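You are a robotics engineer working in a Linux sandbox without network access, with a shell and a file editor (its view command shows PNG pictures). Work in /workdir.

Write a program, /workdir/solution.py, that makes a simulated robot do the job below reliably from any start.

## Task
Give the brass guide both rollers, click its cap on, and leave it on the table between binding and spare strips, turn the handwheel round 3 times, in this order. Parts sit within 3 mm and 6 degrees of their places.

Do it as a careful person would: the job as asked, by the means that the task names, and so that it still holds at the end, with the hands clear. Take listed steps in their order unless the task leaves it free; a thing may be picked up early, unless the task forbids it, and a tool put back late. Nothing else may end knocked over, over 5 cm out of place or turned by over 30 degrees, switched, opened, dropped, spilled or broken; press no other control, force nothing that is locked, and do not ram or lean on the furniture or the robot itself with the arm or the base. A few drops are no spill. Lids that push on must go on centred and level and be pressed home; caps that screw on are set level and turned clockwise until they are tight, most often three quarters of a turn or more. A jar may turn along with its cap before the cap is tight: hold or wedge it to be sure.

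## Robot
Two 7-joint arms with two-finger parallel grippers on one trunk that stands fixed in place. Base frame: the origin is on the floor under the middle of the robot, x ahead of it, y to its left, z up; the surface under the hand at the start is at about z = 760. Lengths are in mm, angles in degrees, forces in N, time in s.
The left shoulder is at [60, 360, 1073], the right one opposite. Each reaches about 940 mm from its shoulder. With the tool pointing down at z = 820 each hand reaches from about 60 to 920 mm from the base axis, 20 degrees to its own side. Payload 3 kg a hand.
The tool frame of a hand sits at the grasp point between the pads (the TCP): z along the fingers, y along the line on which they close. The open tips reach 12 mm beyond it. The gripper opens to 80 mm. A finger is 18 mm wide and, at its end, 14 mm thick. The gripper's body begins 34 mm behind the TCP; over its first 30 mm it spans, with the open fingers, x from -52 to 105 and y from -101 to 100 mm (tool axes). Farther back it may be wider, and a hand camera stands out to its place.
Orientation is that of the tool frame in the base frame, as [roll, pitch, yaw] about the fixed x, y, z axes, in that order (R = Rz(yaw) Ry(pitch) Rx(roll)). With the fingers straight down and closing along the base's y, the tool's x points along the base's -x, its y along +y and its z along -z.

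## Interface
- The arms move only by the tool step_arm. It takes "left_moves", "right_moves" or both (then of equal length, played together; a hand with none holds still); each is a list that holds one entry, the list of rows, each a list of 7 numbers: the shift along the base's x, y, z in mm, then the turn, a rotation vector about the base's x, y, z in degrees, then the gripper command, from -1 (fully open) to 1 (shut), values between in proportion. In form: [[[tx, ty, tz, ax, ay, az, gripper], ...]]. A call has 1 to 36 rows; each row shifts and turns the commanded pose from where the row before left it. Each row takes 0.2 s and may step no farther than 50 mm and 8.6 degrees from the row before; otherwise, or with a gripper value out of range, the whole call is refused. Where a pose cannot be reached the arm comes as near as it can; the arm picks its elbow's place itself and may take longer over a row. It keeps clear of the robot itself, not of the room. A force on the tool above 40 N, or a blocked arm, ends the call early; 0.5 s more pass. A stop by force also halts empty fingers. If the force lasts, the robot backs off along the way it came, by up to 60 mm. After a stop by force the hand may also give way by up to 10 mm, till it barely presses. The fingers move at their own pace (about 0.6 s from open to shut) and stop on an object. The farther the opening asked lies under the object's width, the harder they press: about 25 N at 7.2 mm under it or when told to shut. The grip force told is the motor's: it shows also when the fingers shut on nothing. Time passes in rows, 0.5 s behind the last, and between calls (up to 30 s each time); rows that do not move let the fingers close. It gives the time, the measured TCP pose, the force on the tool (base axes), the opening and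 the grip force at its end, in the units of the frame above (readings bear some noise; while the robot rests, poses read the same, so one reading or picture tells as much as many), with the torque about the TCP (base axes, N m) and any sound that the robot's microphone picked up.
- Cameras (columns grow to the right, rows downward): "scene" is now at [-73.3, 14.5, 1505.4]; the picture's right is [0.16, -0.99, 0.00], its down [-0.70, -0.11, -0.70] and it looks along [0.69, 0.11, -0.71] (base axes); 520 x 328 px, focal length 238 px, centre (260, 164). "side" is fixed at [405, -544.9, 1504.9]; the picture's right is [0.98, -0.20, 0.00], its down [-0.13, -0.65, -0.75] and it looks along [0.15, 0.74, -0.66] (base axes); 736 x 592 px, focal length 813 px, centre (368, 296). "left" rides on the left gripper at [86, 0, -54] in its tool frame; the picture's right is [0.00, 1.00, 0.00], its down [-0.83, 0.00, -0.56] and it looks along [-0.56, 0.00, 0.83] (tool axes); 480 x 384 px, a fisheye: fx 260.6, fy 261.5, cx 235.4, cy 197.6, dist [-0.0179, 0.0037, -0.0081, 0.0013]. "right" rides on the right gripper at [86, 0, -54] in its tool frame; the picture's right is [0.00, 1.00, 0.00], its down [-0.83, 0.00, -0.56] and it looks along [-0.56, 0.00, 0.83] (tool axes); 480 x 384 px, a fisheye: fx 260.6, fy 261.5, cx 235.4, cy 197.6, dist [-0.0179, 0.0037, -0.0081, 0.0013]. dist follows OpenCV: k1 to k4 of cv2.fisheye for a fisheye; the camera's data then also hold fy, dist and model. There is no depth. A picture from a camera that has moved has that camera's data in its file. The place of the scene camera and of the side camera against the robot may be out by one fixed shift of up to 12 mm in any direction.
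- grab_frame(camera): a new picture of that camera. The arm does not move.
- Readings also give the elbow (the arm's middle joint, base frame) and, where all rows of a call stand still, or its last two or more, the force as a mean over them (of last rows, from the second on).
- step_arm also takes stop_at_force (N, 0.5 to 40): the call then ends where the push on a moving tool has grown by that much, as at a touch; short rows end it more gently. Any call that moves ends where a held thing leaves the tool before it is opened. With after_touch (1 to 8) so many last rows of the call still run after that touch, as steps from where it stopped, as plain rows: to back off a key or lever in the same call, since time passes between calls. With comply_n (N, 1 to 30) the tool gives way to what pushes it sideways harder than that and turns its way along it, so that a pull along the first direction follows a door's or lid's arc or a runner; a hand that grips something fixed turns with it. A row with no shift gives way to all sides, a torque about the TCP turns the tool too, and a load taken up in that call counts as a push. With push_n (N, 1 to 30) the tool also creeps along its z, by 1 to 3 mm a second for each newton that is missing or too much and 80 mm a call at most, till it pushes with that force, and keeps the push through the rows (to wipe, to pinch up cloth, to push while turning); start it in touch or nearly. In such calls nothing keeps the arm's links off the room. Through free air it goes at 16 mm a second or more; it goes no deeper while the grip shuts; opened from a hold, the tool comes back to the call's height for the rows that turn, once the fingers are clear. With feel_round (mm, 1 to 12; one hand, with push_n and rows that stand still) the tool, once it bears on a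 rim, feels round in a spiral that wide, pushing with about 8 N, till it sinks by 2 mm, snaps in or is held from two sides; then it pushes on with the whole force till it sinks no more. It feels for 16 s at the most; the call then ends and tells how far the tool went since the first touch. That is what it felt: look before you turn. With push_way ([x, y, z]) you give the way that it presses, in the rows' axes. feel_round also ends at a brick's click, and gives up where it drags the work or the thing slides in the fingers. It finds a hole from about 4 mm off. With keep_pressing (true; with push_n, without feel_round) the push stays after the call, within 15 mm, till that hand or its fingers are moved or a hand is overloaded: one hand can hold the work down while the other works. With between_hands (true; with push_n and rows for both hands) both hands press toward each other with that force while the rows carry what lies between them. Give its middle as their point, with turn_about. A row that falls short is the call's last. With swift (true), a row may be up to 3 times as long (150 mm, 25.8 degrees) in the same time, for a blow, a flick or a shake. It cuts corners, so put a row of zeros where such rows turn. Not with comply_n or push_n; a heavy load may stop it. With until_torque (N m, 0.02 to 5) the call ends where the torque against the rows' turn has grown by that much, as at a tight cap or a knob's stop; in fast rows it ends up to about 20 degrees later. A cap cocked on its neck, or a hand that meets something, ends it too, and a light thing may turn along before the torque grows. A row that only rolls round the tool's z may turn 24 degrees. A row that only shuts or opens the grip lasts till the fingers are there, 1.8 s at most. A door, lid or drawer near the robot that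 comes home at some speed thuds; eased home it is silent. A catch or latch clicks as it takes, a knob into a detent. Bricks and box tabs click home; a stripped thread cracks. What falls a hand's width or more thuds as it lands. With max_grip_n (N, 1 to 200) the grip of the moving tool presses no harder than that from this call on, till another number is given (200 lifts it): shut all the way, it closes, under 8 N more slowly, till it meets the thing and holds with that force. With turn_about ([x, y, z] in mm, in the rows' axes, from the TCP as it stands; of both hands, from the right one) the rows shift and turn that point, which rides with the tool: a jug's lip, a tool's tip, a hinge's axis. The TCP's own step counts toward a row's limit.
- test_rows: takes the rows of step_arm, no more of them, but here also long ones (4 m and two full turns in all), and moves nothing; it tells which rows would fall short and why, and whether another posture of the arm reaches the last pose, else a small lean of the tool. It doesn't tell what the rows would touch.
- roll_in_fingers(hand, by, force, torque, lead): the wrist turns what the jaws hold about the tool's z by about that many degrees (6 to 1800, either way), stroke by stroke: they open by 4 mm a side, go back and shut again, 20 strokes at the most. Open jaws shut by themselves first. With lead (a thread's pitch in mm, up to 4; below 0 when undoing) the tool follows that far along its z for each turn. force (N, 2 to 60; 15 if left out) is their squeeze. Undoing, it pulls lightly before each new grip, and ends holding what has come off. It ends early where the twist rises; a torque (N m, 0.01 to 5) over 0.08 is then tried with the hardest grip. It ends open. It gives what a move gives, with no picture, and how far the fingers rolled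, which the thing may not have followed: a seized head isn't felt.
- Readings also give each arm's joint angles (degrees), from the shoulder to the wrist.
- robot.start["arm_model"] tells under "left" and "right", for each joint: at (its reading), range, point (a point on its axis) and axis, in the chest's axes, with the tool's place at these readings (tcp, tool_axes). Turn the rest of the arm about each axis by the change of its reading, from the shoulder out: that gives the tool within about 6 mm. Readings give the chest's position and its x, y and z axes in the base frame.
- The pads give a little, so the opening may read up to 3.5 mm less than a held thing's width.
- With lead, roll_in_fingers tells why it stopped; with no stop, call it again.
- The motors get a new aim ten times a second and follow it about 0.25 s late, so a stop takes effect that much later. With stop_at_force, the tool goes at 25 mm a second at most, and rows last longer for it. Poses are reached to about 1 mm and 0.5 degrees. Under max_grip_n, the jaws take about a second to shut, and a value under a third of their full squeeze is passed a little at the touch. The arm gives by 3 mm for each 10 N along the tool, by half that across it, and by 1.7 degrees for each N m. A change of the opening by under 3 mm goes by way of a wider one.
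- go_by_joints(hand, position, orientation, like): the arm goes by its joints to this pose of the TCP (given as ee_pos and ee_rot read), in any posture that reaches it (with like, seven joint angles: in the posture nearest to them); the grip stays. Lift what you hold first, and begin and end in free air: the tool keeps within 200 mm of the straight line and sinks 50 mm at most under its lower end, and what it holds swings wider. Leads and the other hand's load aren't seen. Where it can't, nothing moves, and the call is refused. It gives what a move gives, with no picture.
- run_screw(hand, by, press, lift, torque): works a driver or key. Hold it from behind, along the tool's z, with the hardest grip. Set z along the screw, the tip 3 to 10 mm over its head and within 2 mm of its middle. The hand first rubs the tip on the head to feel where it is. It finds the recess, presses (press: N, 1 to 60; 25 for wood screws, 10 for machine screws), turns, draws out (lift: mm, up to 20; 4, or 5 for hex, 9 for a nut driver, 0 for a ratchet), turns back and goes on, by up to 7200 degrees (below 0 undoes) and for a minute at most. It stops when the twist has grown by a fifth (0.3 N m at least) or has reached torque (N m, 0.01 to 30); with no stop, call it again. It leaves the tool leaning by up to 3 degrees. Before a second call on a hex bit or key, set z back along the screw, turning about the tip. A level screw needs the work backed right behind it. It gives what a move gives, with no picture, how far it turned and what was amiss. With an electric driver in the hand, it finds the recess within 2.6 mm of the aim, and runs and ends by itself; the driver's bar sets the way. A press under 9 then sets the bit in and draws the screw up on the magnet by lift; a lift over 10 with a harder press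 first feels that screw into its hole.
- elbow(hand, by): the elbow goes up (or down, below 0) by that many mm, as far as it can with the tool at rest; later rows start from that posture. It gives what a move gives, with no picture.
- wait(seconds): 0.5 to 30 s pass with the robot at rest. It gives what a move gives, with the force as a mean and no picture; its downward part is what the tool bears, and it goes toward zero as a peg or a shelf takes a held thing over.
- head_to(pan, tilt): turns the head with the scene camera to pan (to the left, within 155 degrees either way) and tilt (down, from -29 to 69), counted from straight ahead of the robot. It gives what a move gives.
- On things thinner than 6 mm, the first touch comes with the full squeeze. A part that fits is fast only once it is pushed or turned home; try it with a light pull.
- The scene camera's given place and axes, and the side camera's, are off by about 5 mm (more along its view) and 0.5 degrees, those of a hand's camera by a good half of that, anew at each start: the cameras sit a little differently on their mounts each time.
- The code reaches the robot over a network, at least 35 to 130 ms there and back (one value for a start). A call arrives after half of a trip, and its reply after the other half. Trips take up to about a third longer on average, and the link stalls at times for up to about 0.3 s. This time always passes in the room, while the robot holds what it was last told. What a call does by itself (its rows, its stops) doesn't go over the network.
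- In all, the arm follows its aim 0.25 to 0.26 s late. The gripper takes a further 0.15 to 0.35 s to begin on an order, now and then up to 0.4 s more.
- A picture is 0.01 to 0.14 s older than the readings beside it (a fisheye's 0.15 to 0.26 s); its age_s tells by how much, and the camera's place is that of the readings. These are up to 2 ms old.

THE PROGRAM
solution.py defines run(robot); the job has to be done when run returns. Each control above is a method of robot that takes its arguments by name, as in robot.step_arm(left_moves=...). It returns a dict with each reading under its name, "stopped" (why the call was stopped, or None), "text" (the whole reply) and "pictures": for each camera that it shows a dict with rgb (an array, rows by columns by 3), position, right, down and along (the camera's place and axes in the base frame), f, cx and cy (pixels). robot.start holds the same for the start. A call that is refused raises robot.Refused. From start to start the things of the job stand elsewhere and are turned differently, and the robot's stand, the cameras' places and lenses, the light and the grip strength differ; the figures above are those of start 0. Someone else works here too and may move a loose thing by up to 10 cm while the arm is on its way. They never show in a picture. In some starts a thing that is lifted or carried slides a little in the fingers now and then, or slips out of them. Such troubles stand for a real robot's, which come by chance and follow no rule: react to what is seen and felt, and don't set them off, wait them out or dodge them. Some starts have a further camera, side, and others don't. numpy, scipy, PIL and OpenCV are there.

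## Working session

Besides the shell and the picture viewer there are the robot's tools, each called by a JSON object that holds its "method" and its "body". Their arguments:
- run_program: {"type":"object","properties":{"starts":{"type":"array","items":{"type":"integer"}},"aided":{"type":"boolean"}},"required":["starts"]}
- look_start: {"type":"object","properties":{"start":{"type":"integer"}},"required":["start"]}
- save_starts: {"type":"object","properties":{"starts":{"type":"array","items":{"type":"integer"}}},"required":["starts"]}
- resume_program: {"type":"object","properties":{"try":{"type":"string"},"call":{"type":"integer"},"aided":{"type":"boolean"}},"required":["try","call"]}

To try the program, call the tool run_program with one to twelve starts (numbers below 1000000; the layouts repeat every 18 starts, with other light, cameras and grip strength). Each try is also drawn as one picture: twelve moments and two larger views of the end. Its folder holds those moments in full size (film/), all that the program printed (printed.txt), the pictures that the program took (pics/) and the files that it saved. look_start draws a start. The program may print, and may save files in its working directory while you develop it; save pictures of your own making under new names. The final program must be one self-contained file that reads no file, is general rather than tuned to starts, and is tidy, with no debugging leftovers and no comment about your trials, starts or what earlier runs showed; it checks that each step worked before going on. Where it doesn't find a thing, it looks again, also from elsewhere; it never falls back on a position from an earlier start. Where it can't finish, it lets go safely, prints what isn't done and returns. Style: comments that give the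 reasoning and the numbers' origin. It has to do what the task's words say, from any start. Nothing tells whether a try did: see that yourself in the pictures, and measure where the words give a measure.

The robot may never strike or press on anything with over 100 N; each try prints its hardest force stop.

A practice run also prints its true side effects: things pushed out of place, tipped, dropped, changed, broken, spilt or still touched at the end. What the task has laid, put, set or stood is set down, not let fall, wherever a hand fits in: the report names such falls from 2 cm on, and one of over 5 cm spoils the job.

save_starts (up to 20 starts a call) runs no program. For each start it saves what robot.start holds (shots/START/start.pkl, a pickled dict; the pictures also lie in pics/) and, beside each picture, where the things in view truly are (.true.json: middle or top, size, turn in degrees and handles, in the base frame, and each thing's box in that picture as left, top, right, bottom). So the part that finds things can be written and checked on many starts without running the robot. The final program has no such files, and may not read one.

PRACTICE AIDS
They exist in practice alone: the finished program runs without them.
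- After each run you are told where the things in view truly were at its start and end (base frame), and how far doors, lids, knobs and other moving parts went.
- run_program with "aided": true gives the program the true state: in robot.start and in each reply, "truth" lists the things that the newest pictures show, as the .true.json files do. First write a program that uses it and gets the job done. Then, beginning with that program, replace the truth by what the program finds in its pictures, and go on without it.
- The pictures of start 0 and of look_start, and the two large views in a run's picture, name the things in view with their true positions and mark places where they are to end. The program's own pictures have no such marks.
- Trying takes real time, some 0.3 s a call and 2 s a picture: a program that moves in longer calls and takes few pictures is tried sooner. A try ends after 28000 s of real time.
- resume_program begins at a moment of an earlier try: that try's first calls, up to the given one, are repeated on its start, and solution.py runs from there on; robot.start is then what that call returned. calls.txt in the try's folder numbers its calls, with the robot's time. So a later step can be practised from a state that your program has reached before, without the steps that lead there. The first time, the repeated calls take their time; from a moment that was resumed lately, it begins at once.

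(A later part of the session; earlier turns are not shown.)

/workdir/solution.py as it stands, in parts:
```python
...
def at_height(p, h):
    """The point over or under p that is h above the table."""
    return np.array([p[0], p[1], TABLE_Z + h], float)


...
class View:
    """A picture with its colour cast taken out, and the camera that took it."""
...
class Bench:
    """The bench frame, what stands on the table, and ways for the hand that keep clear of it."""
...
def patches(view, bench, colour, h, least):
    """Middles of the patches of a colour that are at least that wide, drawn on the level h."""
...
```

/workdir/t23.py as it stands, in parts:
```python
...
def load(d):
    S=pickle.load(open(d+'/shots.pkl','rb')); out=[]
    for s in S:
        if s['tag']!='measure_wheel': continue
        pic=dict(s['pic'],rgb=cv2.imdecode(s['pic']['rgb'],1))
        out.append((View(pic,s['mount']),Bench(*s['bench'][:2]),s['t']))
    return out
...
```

{"method": "run_program", "body": {"starts": [150,151,152,153,154,155]}}

```text
start 150: the program ran to its end; ended at 479 s after 262 calls; force stops 0; side effects: none; picture: runs/029_start150/film.png
truly, at the start (base frame, mm): table between binding and spare strips top [891.0, 297.0, 760.0], turned -135.0 degrees; brass guide middle [615.0, 50.0, 777.0], turned -113.0 degrees; guide roller middle [570.0, -4.0, 765.0], turned -135.0 degrees; guide roller middle [523.0, -60.0, 765.0], turned -158.0 degrees; guide cap middle [629.0, -141.0, 768.0], turned -129.0 degrees; handwheel middle [734.0, -51.0, 962.0], turned to 0.0 degrees (shut 0.0, open 360.0); speed dial middle [745.0, 17.0, 1037.0], turned to 0.0 degrees (shut -90.0, open 90.0); counter reset button middle [775.0, 40.0, 1025.0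], slid to -0.0 (shut 0.0, open 3.0); stitch button middle [793.0, 58.0, 1025.0], slid to -0.0 (shut 0.0, open 3.0); stitch length dial middle [748.0, 51.0, 928.0], turned to -15.0 degrees (shut -105.0, open 105.0); bobbin winder latch middle [788.0, -34.0, 1020.0], turned to -35.0 degrees (shut -35.0, open 10.0); bobbin winder spindle middle [807.0, -8.0, 1014.0], turned to 0.0 degrees (shut 0.0, open 360.0); reverse lever middle [744.0, 52.0, 868.0], turned to -0.0 degrees (shut 0.0, open 25.0); needle lamp switch middle [871.0, 94.0, 1015.0], turned to -40.0 degrees (shut -40.0, open 40.0); white tailor's chalk middle [635.0, -24.0, 763.0], turned -115.0 degrees; oil can middle [587.0, -290.0, 853.0], turned -35.0 degrees
truly, at the end (base frame, mm): table between binding and spare strips top [891.0, 297.0, 760.0], turned -135.0 degrees; brass guide middle [893.0, 297.0, 777.0], turned -98.0 degrees; guide roller middle [893.0, 298.0, 769.0], turned -75.0 degrees; guide roller middle [893.0, 298.0, 780.0], turned -142.0 degrees; guide cap middle [893.0, 297.0, 795.0], turned -88.0 degrees; handwheel middle [734.0, -51.0, 962.0], turned to 1089.9 degrees (shut 0.0, open 360.0); speed dial middle [745.0, 17.0, 1037.0], turned to 0.0 degrees (shut -90.0, open 90.0); stitch length dial middle [748.0, 51.0, 928.0], turned to -15.0 degrees (shut -105.0, open 105.0); bobbin winder latch middle [788.0, -34.0, 1020.0], turned to -35.0 degrees (shut -35.0, open 10.0); bobbin winder spindle middle [807.0, -8.0, 1014.0], turned to 0.0 degrees (shut 0.0, open 360.0); reverse lever middle [744.0, 52.0, 868.0], turned to -0.0 degrees (shut 0.0, open 25.0); white tailor's chalk middle [635.0, -24.0, 763.0], turned -115.0 degrees; marker pen middle [466.0, -157.0, 769.0], turned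 169.0 degrees; white bobbin middle [720.0, -126.0, 768.0], turned -135.0 degrees; power switch middle [521.0, 23.0, 682.0], turned to 40.0 degrees (shut -40.0, open 40.0); empty bobbin middle [694.0, -157.0, 768.0], turned -135.0 degrees
truly, parts that move: handwheel turns from 0 (shut) to 360 (open) degrees: 0 at the start, 0 to 1089.9 on the way, 1089.9 at the end; speed dial turns from -90 (shut) to 90 (open) degrees: 0 at the start, 0 to 0 on the way, 0 at the end; counter reset button slides from 0 (shut) to 3 (open) mm: -0 at the start, -0 to -0 on the way, -0 at the end; stitch button slides from 0 (shut) to 3 (open) mm: -0 at the start, -0 to -0 on the way, -0 at the end; stitch length dial turns from -105 (shut) to 105 (open) degrees: -15 at the start, -15 to -15 on the way, -15 at the end; bobbin winder latch turns from -35 (shut) to 10 (open) degrees: -35 at the start, -35 to -35 on the way, -35 at the end; bobbin winder spindle turns from 0 (shut) to 360 (open) degrees: 0 at the start, 0 to 0 on the way, 0 at the end; reverse lever turns from 0 (shut) to 25 (open) degrees: -0 at the start, -0 to -0 on the way, -0 at the end
Done.

start 151: the program ran to its end; ended at 472 s after 266 calls; force stops 0; side effects: none; picture: runs/029_start151/film.png
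truly, at the start (base frame, mm): table between binding and spare strips top [891.0, 439.0, 760.0], turned -135.0 degrees; brass guide middle [696.0, 267.0, 777.0], turned -112.0 degrees; guide roller middle [589.0, 170.0, 765.0], turned -135.0 degrees; guide roller middle [509.0, 80.0, 765.0], turned -124.0 degrees; guide cap middle [564.0, 128.0, 768.0], turned -165.0 degrees; handwheel middle [734.0, 90.0, 962.0], turned to 0.0 degrees (shut 0.0, open 360.0); marker cap middle [458.0, -66.0, 768.0], turned 169.0 degrees; marker pen middle [466.0, -16.0, 769.0], turned 169.0 degrees; speed dial middle [745.0, 159.0, 1037.0], turned to 0.0 degrees (shut -90.0, open 90.0); oil can middle [587.0, -148.0, 853.0], turned -35.0 degrees; stitch length dial middle [748.0, 192.0, 928.0], turned to -15.0 degrees (shut -105.0, open 105.0); stitch button middle [793.0, 200.0, 1025.0], slid to -0.0 (shut 0.0, open 3.0); bobbin winder latch middle [788.0, 107.0, 1020.0], turned to -35.0 degrees (shut -35.0, open 10.0); reverse lever middle [744.0, 193.0, 868.0], turned to -0.0 degrees (shut 0.0, open 25.0); white tailor's chalk middle [635.0, 118.0, 763.0], turned -115.0 degrees; bobbin winder spindle middle [807.0, 134.0, 1014.0], turned to 0.0 degrees (shut 0.0, open 360.0)
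truly, at the end (base frame, mm): table between binding and spare strips top [891.0, 439.0, 760.0], turned -135.0 degrees; brass guide middle [891.0, 439.0, 777.0], turned -96.0 degrees; guide roller middle [891.0, 439.0, 769.0], turned -76.0 degrees; guide roller middle [890.0, 439.0, 780.0], turned -58.0 degrees; guide cap middle [891.0, 439.0, 795.0], turned -149.0 degrees; handwheel middle [734.0, 90.0, 962.0], turned to 1089.0 degrees (shut 0.0, open 360.0); speed dial middle [745.0, 159.0, 1037.0], turned to 0.0 degrees (shut -90.0, open 90.0); counter reset button middle [775.0, 181.0, 1025.0], slid to -0.0 (shut 0.0, open 3.0); stitch length dial middle [748.0, 192.0, 928.0], turned to -15.0 degrees (shut -105.0, open 105.0); stitch button middle [793.0, 200.0, 1025.0], slid to -0.0 (shut 0.0, open 3.0); bobbin winder latch middle [788.0, 107.0, 1020.0], turned to -35.0 degrees (shut -35.0, open 10.0); bobbin winder spindle middle [807.0, 134.0, 1014.0], turned to 0.0 degrees (shut 0.0, open 360.0); reverse lever middle [744.0, 193.0, 868.0], turned to -0.0 degrees (shut 0.0, open 25.0); white tailor's chalk middle [635.0, 118.0, 763.0], turned -115.0 degrees; needle lamp switch middle [871.0, 236.0, 1015.0], turned to -40.0 degrees (shut -40.0, open 40.0); marker pen middle [466.0, -16.0, 769.0], turned 169.0 degrees
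truly, parts that move: handwheel turns from 0 (shut) to 360 (open) degrees: 0 at the start, 0 to 1089 on the way, 1089 at the end; speed dial turns from -90 (shut) to 90 (open) degrees: 0 at the start, 0 to 0 on the way, 0 at the end; stitch length dial turns from -105 (shut) to 105 (open) degrees: -15 at the start, -15 to -15 on the way, -15 at the end; stitch button slides from 0 (shut) to 3 (open) mm: -0 at the start, -0 to -0 on the way, -0 at the end; bobbin winder latch turns from -35 (shut) to 10 (open) degrees: -35 at the start, -35 to -35 on the way, -35 at the end; reverse lever turns from 0 (shut) to 25 (open) degrees: -0 at the start, -0 to -0 on the way, -0 at the end; bobbin winder spindle turns from 0 (shut) to 360 (open) degrees: 0 at the start, 0 to 0 on the way, 0 at the end; needle lamp switch turns from -40 (shut) to 40 (open) degrees: -40 at the start, -40 to -40 on the way, -40 at the end
Done.

start 152: the program ran to its end; ended at 491 s after 276 calls; force stops 0; side effects: none; picture: runs/029_start152/film.png
truly, at the start (base frame, mm): table between binding and spare strips top [856.0, 333.0, 760.0], turned -135.0 degrees; brass guide middle [651.0, 142.0, 777.0], turned 32.0 degrees; guide roller middle [525.0, 46.0, 765.0], turned -132.0 degrees; guide roller middle [489.0, -5.0, 765.0], turned -127.0 degrees; guide cap middle [573.0, -95.0, 768.0], turned -101.0 degrees; handwheel middle [698.0, -16.0, 962.0], turned to 0.0 degrees (shut 0.0, open 360.0); speed dial middle [710.0, 53.0, 1037.0], turned to 0.0 degrees (shut -90.0, open 90.0); counter reset button middle [740.0, 75.0, 1025.0], slid to -0.0 (shut 0.0, open 3.0); bobbin winder spindle middle [771.0, 28.0, 1014.0], turned to 0.0 degrees (shut 0.0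, open 360.0); stitch button middle [758.0, 93.0, 1025.0], slid to -0.0 (shut 0.0, open 3.0); red thread cone middle [760.0, -286.0, 890.0], turned -135.0 degrees; stitch length dial middle [713.0, 86.0, 928.0], turned to -15.0 degrees (shut -105.0, open 105.0); oil can middle [551.0, -254.0, 853.0], turned -35.0 degrees; needle lamp switch middle [836.0, 129.0, 1015.0], turned to -40.0 degrees (shut -40.0, open 40.0); reverse lever middle [708.0, 87.0, 868.0], turned to -0.0 degrees (shut 0.0, open 25.0); empty bobbin middle [659.0, -121.0, 768.0], turned -135.0 degrees
truly, at the end (base frame, mm): table between binding and spare strips top [856.0, 333.0, 760.0], turned -135.0 degrees; brass guide middle [855.0, 333.0, 777.0], turned 33.0 degrees; guide roller middle [855.0, 334.0, 769.0], turned -102.0 degrees; guide roller middle [855.0, 334.0, 780.0], turned -86.0 degrees; guide cap middle [855.0, 333.0, 795.0], turned -105.0 degrees; handwheel middle [698.0, -16.0, 962.0], turned to 1089.9 degrees (shut 0.0, open 360.0); speed dial middle [710.0, 53.0, 1037.0], turned to 0.0 degrees (shut -90.0, open 90.0); counter reset button middle [740.0, 75.0, 1025.0], slid to -0.0 (shut 0.0, open 3.0); stitch length dial middle [713.0, 86.0, 928.0], turned to -15.0 degrees (shut -105.0, open 105.0); stitch button middle [758.0, 93.0, 1025.0], slid to -0.0 (shut 0.0, open 3.0); bobbin winder latch middle [752.0, 1.0, 1020.0], turned to -35.0 degrees (shut -35.0, open 10.0); bobbin winder spindle middle [771.0, 28.0, 1014.0], turned to 0.0 degrees (shut 0.0, open 360.0); reverse lever middle [708.0, 87.0, 868.0], turned to -0.0 degrees (shut 0.0, open 25.0); white tailor's chalk middle [600.0, 12.0, 763.0], turned -115.0 degrees; needle lamp switch middle [836.0, 129.0, 1015.0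], turned to -40.0 degrees (shut -40.0, open 40.0); marker pen middle [430.0, -122.0, 769.0], turned 169.0 degrees
truly, parts that move: handwheel turns from 0 (shut) to 360 (open) degrees: 0 at the start, 0 to 1089.9 on the way, 1089.9 at the end; speed dial turns from -90 (shut) to 90 (open) degrees: 0 at the start, 0 to 0 on the way, 0 at the end; counter reset button slides from 0 (shut) to 3 (open) mm: -0 at the start, -0 to -0 on the way, -0 at the end; bobbin winder spindle turns from 0 (shut) to 360 (open) degrees: 0 at the start, 0 to 0 on the way, 0 at the end; stitch button slides from 0 (shut) to 3 (open) mm: -0 at the start, -0 to -0 on the way, -0 at the end; stitch length dial turns from -105 (shut) to 105 (open) degrees: -15 at the start, -15 to -15 on the way, -15 at the end; needle lamp switch turns from -40 (shut) to 40 (open) degrees: -40 at the start, -40 to -40 on the way, -40 at the end; reverse lever turns from 0 (shut) to 25 (open) degrees: -0 at the start, -0 to -0 on the way, -0 at the end
Done.

start 153: the program ran to its end; ended at 511 s after 287 calls; force stops 0; side effects: none; picture: runs/029_start153/film.png
truly, at the start (base frame, mm): table between binding and spare strips top [926.0, 333.0, 760.0], turned -135.0 degrees; brass guide middle [727.0, 133.0, 777.0], turned 174.0 degrees; guide roller middle [605.0, 39.0, 765.0], turned -146.0 degrees; guide roller middle [564.0, -12.0, 765.0], turned -152.0 degrees; guide cap middle [622.0, -54.0, 768.0], turned -138.0 degrees; handwheel middle [769.0, -16.0, 962.0], turned to 0.0 degrees (shut 0.0, open 360.0); speed dial middle [780.0, 53.0, 1037.0], turned to 0.0 degrees (shut -90.0, open 90.0); oil can middle [622.0, -254.0, 853.0], turned -35.0 degrees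; counter reset button middle [810.0, 75.0, 1025.0], slid to -0.0 (shut 0.0, open 3.0); stitch button middle [829.0, 94.0, 1025.0], slid to -0.0 (shut 0.0, open 3.0); bobbin winder latch middle [823.0, 1.0, 1020.0], turned to -35.0 degrees (shut -35.0, open 10.0); red thread cone middle [831.0, -286.0, 890.0], turned -135.0 degrees; marker cap middle [493.0, -172.0, 768.0], turned 169.0 degrees; stitch length dial middle [784.0, 86.0, 928.0], turned to -15.0 degrees (shut -105.0, open 105.0); marker pen middle [501.0, -122.0, 769.0], turned 169.0 degrees; empty bobbin middle [730.0, -121.0, 768.0], turned -135.0 degrees
truly, at the end (base frame, mm): table between binding and spare strips top [926.0, 333.0, 760.0], turned -135.0 degrees; brass guide middle [918.0, 334.0, 777.0], turned -159.0 degrees; guide roller middle [919.0, 334.0, 769.0], turned -90.0 degrees; guide roller middle [918.0, 334.0, 780.0], turned -94.0 degrees; guide cap middle [918.0, 334.0, 795.0], turned -153.0 degrees; handwheel middle [769.0, -16.0, 962.0], turned to 1094.3 degrees (shut 0.0, open 360.0); speed dial middle [780.0, 53.0, 1037.0], turned to 0.0 degrees (shut -90.0, open 90.0); counter reset button middle [810.0, 75.0, 1025.0], slid to -0.0 (shut 0.0, open 3.0); stitch length dial middle [784.0, 86.0, 928.0], turned to -15.0 degrees (shut -105.0, open 105.0); stitch button middle [829.0, 94.0, 1025.0], slid to -0.0 (shut 0.0, open 3.0); bobbin winder latch middle [823.0, 1.0, 1020.0], turned to -35.0 degrees (shut -35.0, open 10.0); bobbin winder spindle middle [842.0, 28.0, 1014.0], turned to 0.0 degrees (shut 0.0, open 360.0); reverse lever middle [779.0, 87.0, 868.0], turned to -0.0 degrees (shut 0.0, open 25.0); white tailor's chalk middle [671.0, 12.0, 763.0], turned -115.0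 degrees; needle lamp switch middle [906.0, 130.0, 1015.0], turned to -40.0 degrees (shut -40.0, open 40.0); marker pen middle [501.0, -122.0, 769.0], turned 169.0 degrees
truly, parts that move: handwheel turns from 0 (shut) to 360 (open) degrees: 0 at the start, 0 to 1094.3 on the way, 1094.3 at the end; speed dial turns from -90 (shut) to 90 (open) degrees: 0 at the start, 0 to 0 on the way, 0 at the end; counter reset button slides from 0 (shut) to 3 (open) mm: -0 at the start, -0 to -0 on the way, -0 at the end; stitch button slides from 0 (shut) to 3 (open) mm: -0 at the start, -0 to -0 on the way, -0 at the end; bobbin winder latch turns from -35 (shut) to 10 (open) degrees: -35 at the start, -35 to -35 on the way, -35 at the end; stitch length dial turns from -105 (shut) to 105 (open) degrees: -15 at the start, -15 to -15 on the way, -15 at the end; reverse lever turns from 0 (shut) to 25 (open) degrees: -0 at the start, -0 to -0 on the way, -0 at the end; needle lamp switch turns from -40 (shut) to 40 (open) degrees: -40 at the start, -40 to -40 on the way, -40 at the end
Setback: the cap is not where it was.
Done.

start 154: the program ran to its end; ended at 476 s after 261 calls; force stops 0; side effects: none; picture: runs/029_start154/film.png
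truly, at the start (base frame, mm): table between binding and spare strips top [820.0, 368.0, 760.0], turned -135.0 degrees; brass guide middle [546.0, 113.0, 777.0], turned -123.0 degrees; guide roller middle [486.0, 70.0, 765.0], turned -97.0 degrees; guide roller middle [443.0, 20.0, 765.0], turned 40.0 degrees; guide cap middle [506.0, -16.0, 768.0], turned -126.0 degrees; handwheel middle [663.0, 20.0, 962.0], turned to 0.0 degrees (shut 0.0, open 360.0); stitch button middle [723.0, 129.0, 1025.0], slid to -0.0 (shut 0.0, open 3.0); bobbin winder latch middle [717.0, 37.0, 1020.0], turned to -35.0 degrees (shut -35.0, open 10.0); counter reset button middle [704.0, 110.0, 1025.0], slid to -0.0 (shut 0.0, open 3.0); speed dial middle [674.0, 88.0, 1037.0], turned to 0.0 degrees (shut -90.0, open 90.0); red thread cone middle [725.0, -251.0, 890.0], turned -135.0 degrees; needle lamp switch middle [800.0, 165.0, 1015.0], turned to -40.0 degrees (shut -40.0, open 40.0); oil can middle [516.0, -219.0, 853.0], turned -35.0 degrees; upper tension knob middle [881.0, 320.0, 1010.0], turned to 0.0 degrees (shut -150.0, open 150.0); bobbin winder spindle middle [736.0, 63.0, 1014.0], turned to 0.0 degrees (shut 0.0, open 360.0); stitch length dial middle [678.0, 121.0, 928.0], turned to -15.0 degrees (shut -105.0, open 105.0)
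truly, at the end (base frame, mm): table between binding and spare strips top [820.0, 368.0, 760.0], turned -135.0 degrees; brass guide middle [819.0, 369.0, 777.0], turned 177.0 degrees; guide roller middle [819.0, 369.0, 769.0], turned -112.0 degrees; guide roller middle [819.0, 369.0, 780.0], turned -20.0 degrees; guide cap middle [819.0, 369.0, 795.0], turned 174.0 degrees; handwheel middle [663.0, 20.0, 962.0], turned to 1090.1 degrees (shut 0.0, open 360.0); speed dial middle [674.0, 88.0, 1037.0], turned to 0.0 degrees (shut -90.0, open 90.0); stitch length dial middle [678.0, 121.0, 928.0], turned to -15.0 degrees (shut -105.0, open 105.0); stitch button middle [723.0, 129.0, 1025.0], slid to -0.0 (shut 0.0, open 3.0); bobbin winder latch middle [717.0, 37.0, 1020.0], turned to -35.0 degrees (shut -35.0, open 10.0); bobbin winder spindle middle [736.0, 63.0, 1014.0], turned to 0.0 degrees (shut 0.0, open 360.0); reverse lever middle [673.0, 122.0, 868.0], turned to -0.0 degrees (shut 0.0, open 25.0); white tailor's chalk middle [564.0, 47.0, 763.0], turned -115.0 degrees; needle lamp switch middle [800.0, 165.0, 1015.0], turned to -40.0 degrees (shut -40.0, open 40.0); marker pen middle [395.0, -86.0, 769.0], turned 169.0 degrees; power switch middle [451.0, 94.0, 682.0], turned to 40.0 degrees (shut -40.0, open 40.0)
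truly, parts that move: handwheel turns from 0 (shut) to 360 (open) degrees: 0 at the start, -0.1 to 1090.1 on the way, 1090.1 at the end; stitch button slides from 0 (shut) to 3 (open) mm: -0 at the start, -0 to -0 on the way, -0 at the end; bobbin winder latch turns from -35 (shut) to 10 (open) degrees: -35 at the start, -35 to -35 on the way, -35 at the end; counter reset button slides from 0 (shut) to 3 (open) mm: -0 at the start, -0 to -0 on the way, -0 at the end; speed dial turns from -90 (shut) to 90 (open) degrees: 0 at the start, 0 to 0 on the way, 0 at the end; needle lamp switch turns from -40 (shut) to 40 (open) degrees: -40 at the start, -40 to -40 on the way, -40 at the end; upper tension knob turns from -150 (shut) to 150 (open) degrees: 0 at the start, 0 to 0 on the way, 0 at the end; bobbin winder spindle turns from 0 (shut) to 360 (open) degrees: 0 at the start, 0 to 0 on the way, 0 at the end
Done.

start 155: the program ran to its end; ended at 516 s after 282 calls; force stops 0; side effects: none; picture: runs/029_start155/film.png
truly, at the start (base frame, mm): table between binding and spare strips top [856.0, 332.0, 760.0], turned -135.0 degrees; brass guide middle [671.0, 139.0, 777.0], turned -39.0 degrees; guide roller middle [581.0, -83.0, 765.0], turned -132.0 degrees; guide roller middle [493.0, -49.0, 765.0], turned -136.0 degrees; guide cap middle [519.0, 8.0, 768.0], turned -126.0 degrees; handwheel middle [698.0, -16.0, 962.0], turned to 0.0 degrees (shut 0.0, open 360.0); speed dial middle [710.0, 53.0, 1037.0], turned to 0.0 degrees (shut -90.0, open 90.0); bobbin winder latch middle [752.0, 1.0, 1020.0], turned to -35.0 degrees (shut -35.0, open 10.0); stitch button middle [758.0, 93.0, 1025.0], slid to -0.0 (shut 0.0, open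 3.0); bobbin winder spindle middle [771.0, 28.0, 1014.0], turned to 0.0 degrees (shut 0.0, open 360.0); stitch length dial middle [713.0, 86.0, 928.0], turned to -15.0 degrees (shut -105.0, open 105.0); red thread cone middle [760.0, -286.0, 890.0], turned -135.0 degrees; needle lamp switch middle [836.0, 129.0, 1015.0], turned to -40.0 degrees (shut -40.0, open 40.0); reverse lever middle [709.0, 87.0, 868.0], turned to -0.0 degrees (shut 0.0, open 25.0); oil can middle [551.0, -254.0, 853.0], turned -35.0 degrees; upper tension knob middle [917.0, 285.0, 1010.0], turned to 0.0 degrees (shut -150.0, open 150.0)
truly, at the end (base frame, mm): table between binding and spare strips top [856.0, 332.0, 760.0], turned -135.0 degrees; brass guide middle [855.0, 334.0, 777.0], turned -23.0 degrees; guide roller middle [855.0, 334.0, 769.0], turned 168.0 degrees; guide roller middle [855.0, 335.0, 780.0], turned -90.0 degrees; guide cap middle [855.0, 334.0, 795.0], turned -80.0 degrees; handwheel middle [698.0, -16.0, 962.0], turned to 1092.4 degrees (shut 0.0, open 360.0); speed dial middle [710.0, 53.0, 1037.0], turned to 0.0 degrees (shut -90.0, open 90.0); counter reset button middle [740.0, 75.0, 1025.0], slid to -0.0 (shut 0.0, open 3.0); stitch length dial middle [713.0, 86.0, 928.0], turned to -15.0 degrees (shut -105.0, open 105.0); stitch button middle [758.0, 93.0, 1025.0], slid to -0.0 (shut 0.0, open 3.0); bobbin winder latch middle [752.0, 1.0, 1020.0], turned to -35.0 degrees (shut -35.0, open 10.0); reverse lever middle [709.0, 87.0, 868.0], turned to -0.0 degrees (shut 0.0, open 25.0); white tailor's chalk middle [600.0, 11.0, 763.0], turned -115.0 degrees; needle lamp switch middle [836.0, 129.0, 1015.0], turned to -40.0 degrees (shut -40.0, open 40.0);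 marker pen middle [430.0, -122.0, 769.0], turned 169.0 degrees; white bobbin middle [684.0, -91.0, 768.0], turned -135.0 degrees
truly, parts that move: handwheel turns from 0 (shut) to 360 (open) degrees: 0 at the start, 0 to 1092.4 on the way, 1092.4 at the end; speed dial turns from -90 (shut) to 90 (open) degrees: 0 at the start, 0 to 0 on the way, 0 at the end; bobbin winder latch turns from -35 (shut) to 10 (open) degrees: -35 at the start, -35 to -35 on the way, -35 at the end; stitch button slides from 0 (shut) to 3 (open) mm: -0 at the start, -0 to -0 on the way, -0 at the end; bobbin winder spindle turns from 0 (shut) to 360 (open) degrees: 0 at the start, 0 to 0 on the way, 0 at the end; stitch length dial turns from -105 (shut) to 105 (open) degrees: -15 at the start, -15 to -15 on the way, -15 at the end; needle lamp switch turns from -40 (shut) to 40 (open) degrees: -40 at the start, -40 to -40 on the way, -40 at the end; reverse lever turns from 0 (shut) to 25 (open) degrees: -0 at the start, -0 to -0 on the way, -0 at the end
Done.
```

```bash
cd /workdir && python - <<'EOF'
import glob,cv2,numpy as np,json
for f in sorted(glob.glob('shots/*/**/*.true.json',recursive=True))[:400]:
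    T=json.load(open(f)); T=T if isinstance(T,list) else T.get('things',T)
    hit=[t for t in T if 'between' in json.dumps(t)]
    if hit: print(f,hit[0]); break
F=sorted(glob.glob('runs/029_start153/pics/*_left.png'))
print(len(F),[f[-12:-9] for f in F])
F=F[21:45]
ims=[]
for f in F:
    im=cv2.resize(cv2.imread(f),(320,256)); cv2.putText(im,f[-12:-9],(4,18),0,0.6,(0,255,255),2); ims.append(im)
while len(ims)%6: ims.append(0*ims[0])
cv2.imwrite('v/m153.png',np.vstack([np.hstack(ims[k:k+6]) for k in range(0,len(ims),6)]))
EOF
```

```text
shots/0/pics/000_left.true.json {'name': 'table between binding and spare strips', 'top': [856.0, 332.0, 760.0], 'size': [72.0, 90.0], 'yaw': -135.0}
52 ['000', '004', '006', '010', '013', '017', '021', '025', '029', '032', '036', '040', '044', '050', '052', '061', '065', '067', '077', '085', '087', '095', '099', '101', '109', '116', '121', '124', '128', '131', '138', '140', '148', '155', '157', '166', '170', '175', '177', '185', '193', '200', '208', '211', '214', '217', '251', '254', '288', '291', '324', '327']
```

View /workdir/v/m153.png

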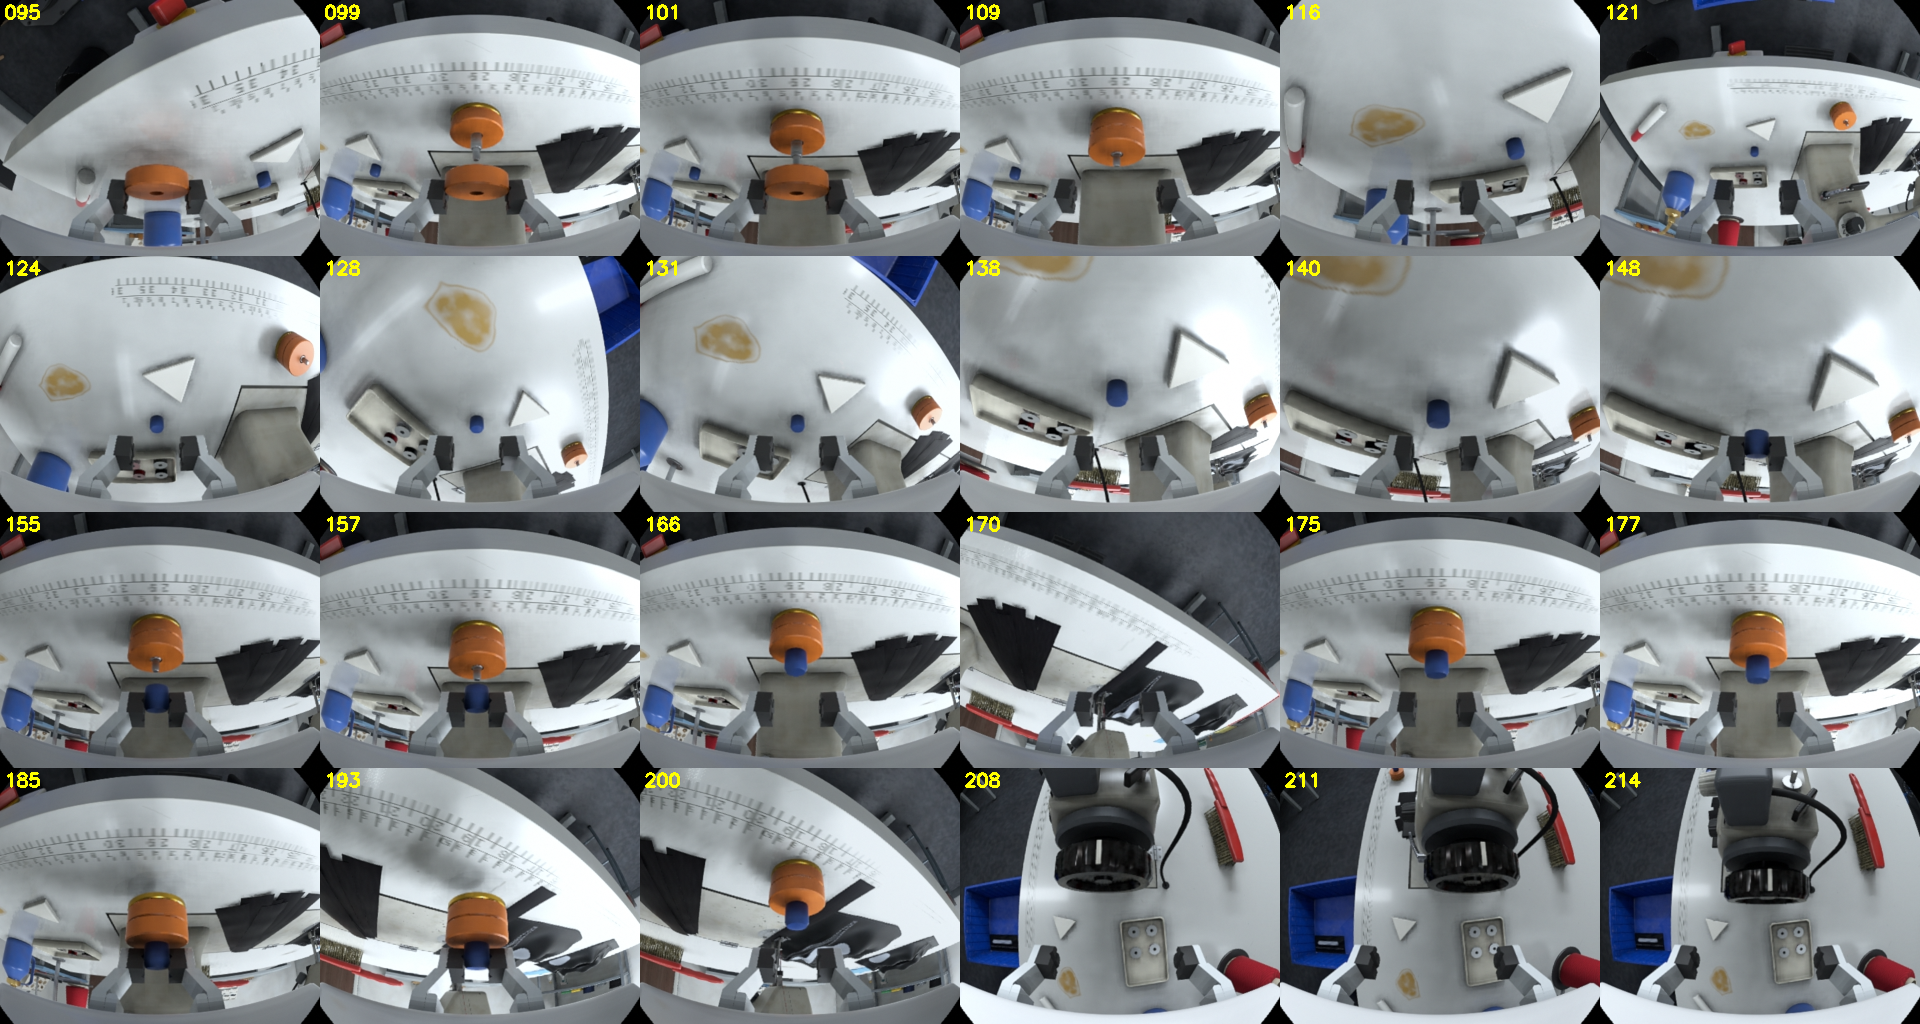

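```bash
cd /workdir && python - <<'EOF'
import json,glob,numpy as np,cv2
exec(open('solution.py').read())
np.set_printoptions(precision=1,suppress=True)
bench=Bench(at_height((769+1,-16+1),0),45.)
for k in ('013','040','116','121','128','140'):
    d=json.load(open(f'runs/029_start153/pics/{k}_left.json'))
    d['rgb']=cv2.imread(f'runs/029_start153/pics/{k}_left.png')[...,::-1]
    d.setdefault('f',d.get('fx'))
    try:
        v=View(d); print(k,[(p.round(0)[:2],round(float(w))) for p,w in patches(v,bench,'blue',11,7) if w<30])
    except Exception as e: print(k,e,list(d))
EOF
cmp <(cat src/*.py) solution.py && cmp solution.py runs/029_start155/solution.py && cmp solution.py runs/027_start138/solution.py && echo "final file = the file that was run"; grep -n "^import\|^from" solution.py
```

```text
013 [(array([626., -51.]), 15), (array([626., -61.]), 13)]
040 [(array([ 735., -373.]), 23), (array([ 635., -231.]), 22), (array([622., -56.]), 15), (array([ 746., -390.]), 15), (array([ 688., -279.]), 10)]
116 [(array([ 621., -249.]), 29), (array([ 624., -280.]), 28), (array([ 625., -302.]), 24), (array([ 627., -320.]), 23), (array([ 619., -219.]), 22), (array([ 628., -339.]), 21), (array([ 630., -381.]), 21), (array([ 730., -415.]), 21)]
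121 [(array([693., -38.]), 15), (array([699., -44.]), 11)]
128 [(array([692., -38.]), 15), (array([ 645., -224.]), 13), (array([568.,  62.]), 12), (array([ 657., -227.]), 11), (array([ 663., -230.]), 9)]
140 [(array([692., -37.]), 15), (array([678., -37.]), 11), (array([704., -37.]), 10)]
final file = the file that was run
11:import heapq
12:import itertools
13:from collections import namedtuple
15:import cv2
16:import numpy as np
17:from scipy.ndimage import gaussian_filter1d, map_coordinates, maximum_filter1d
18:from scipy.optimize import least_squares
19:from scipy.spatial.transform import Rotation
```

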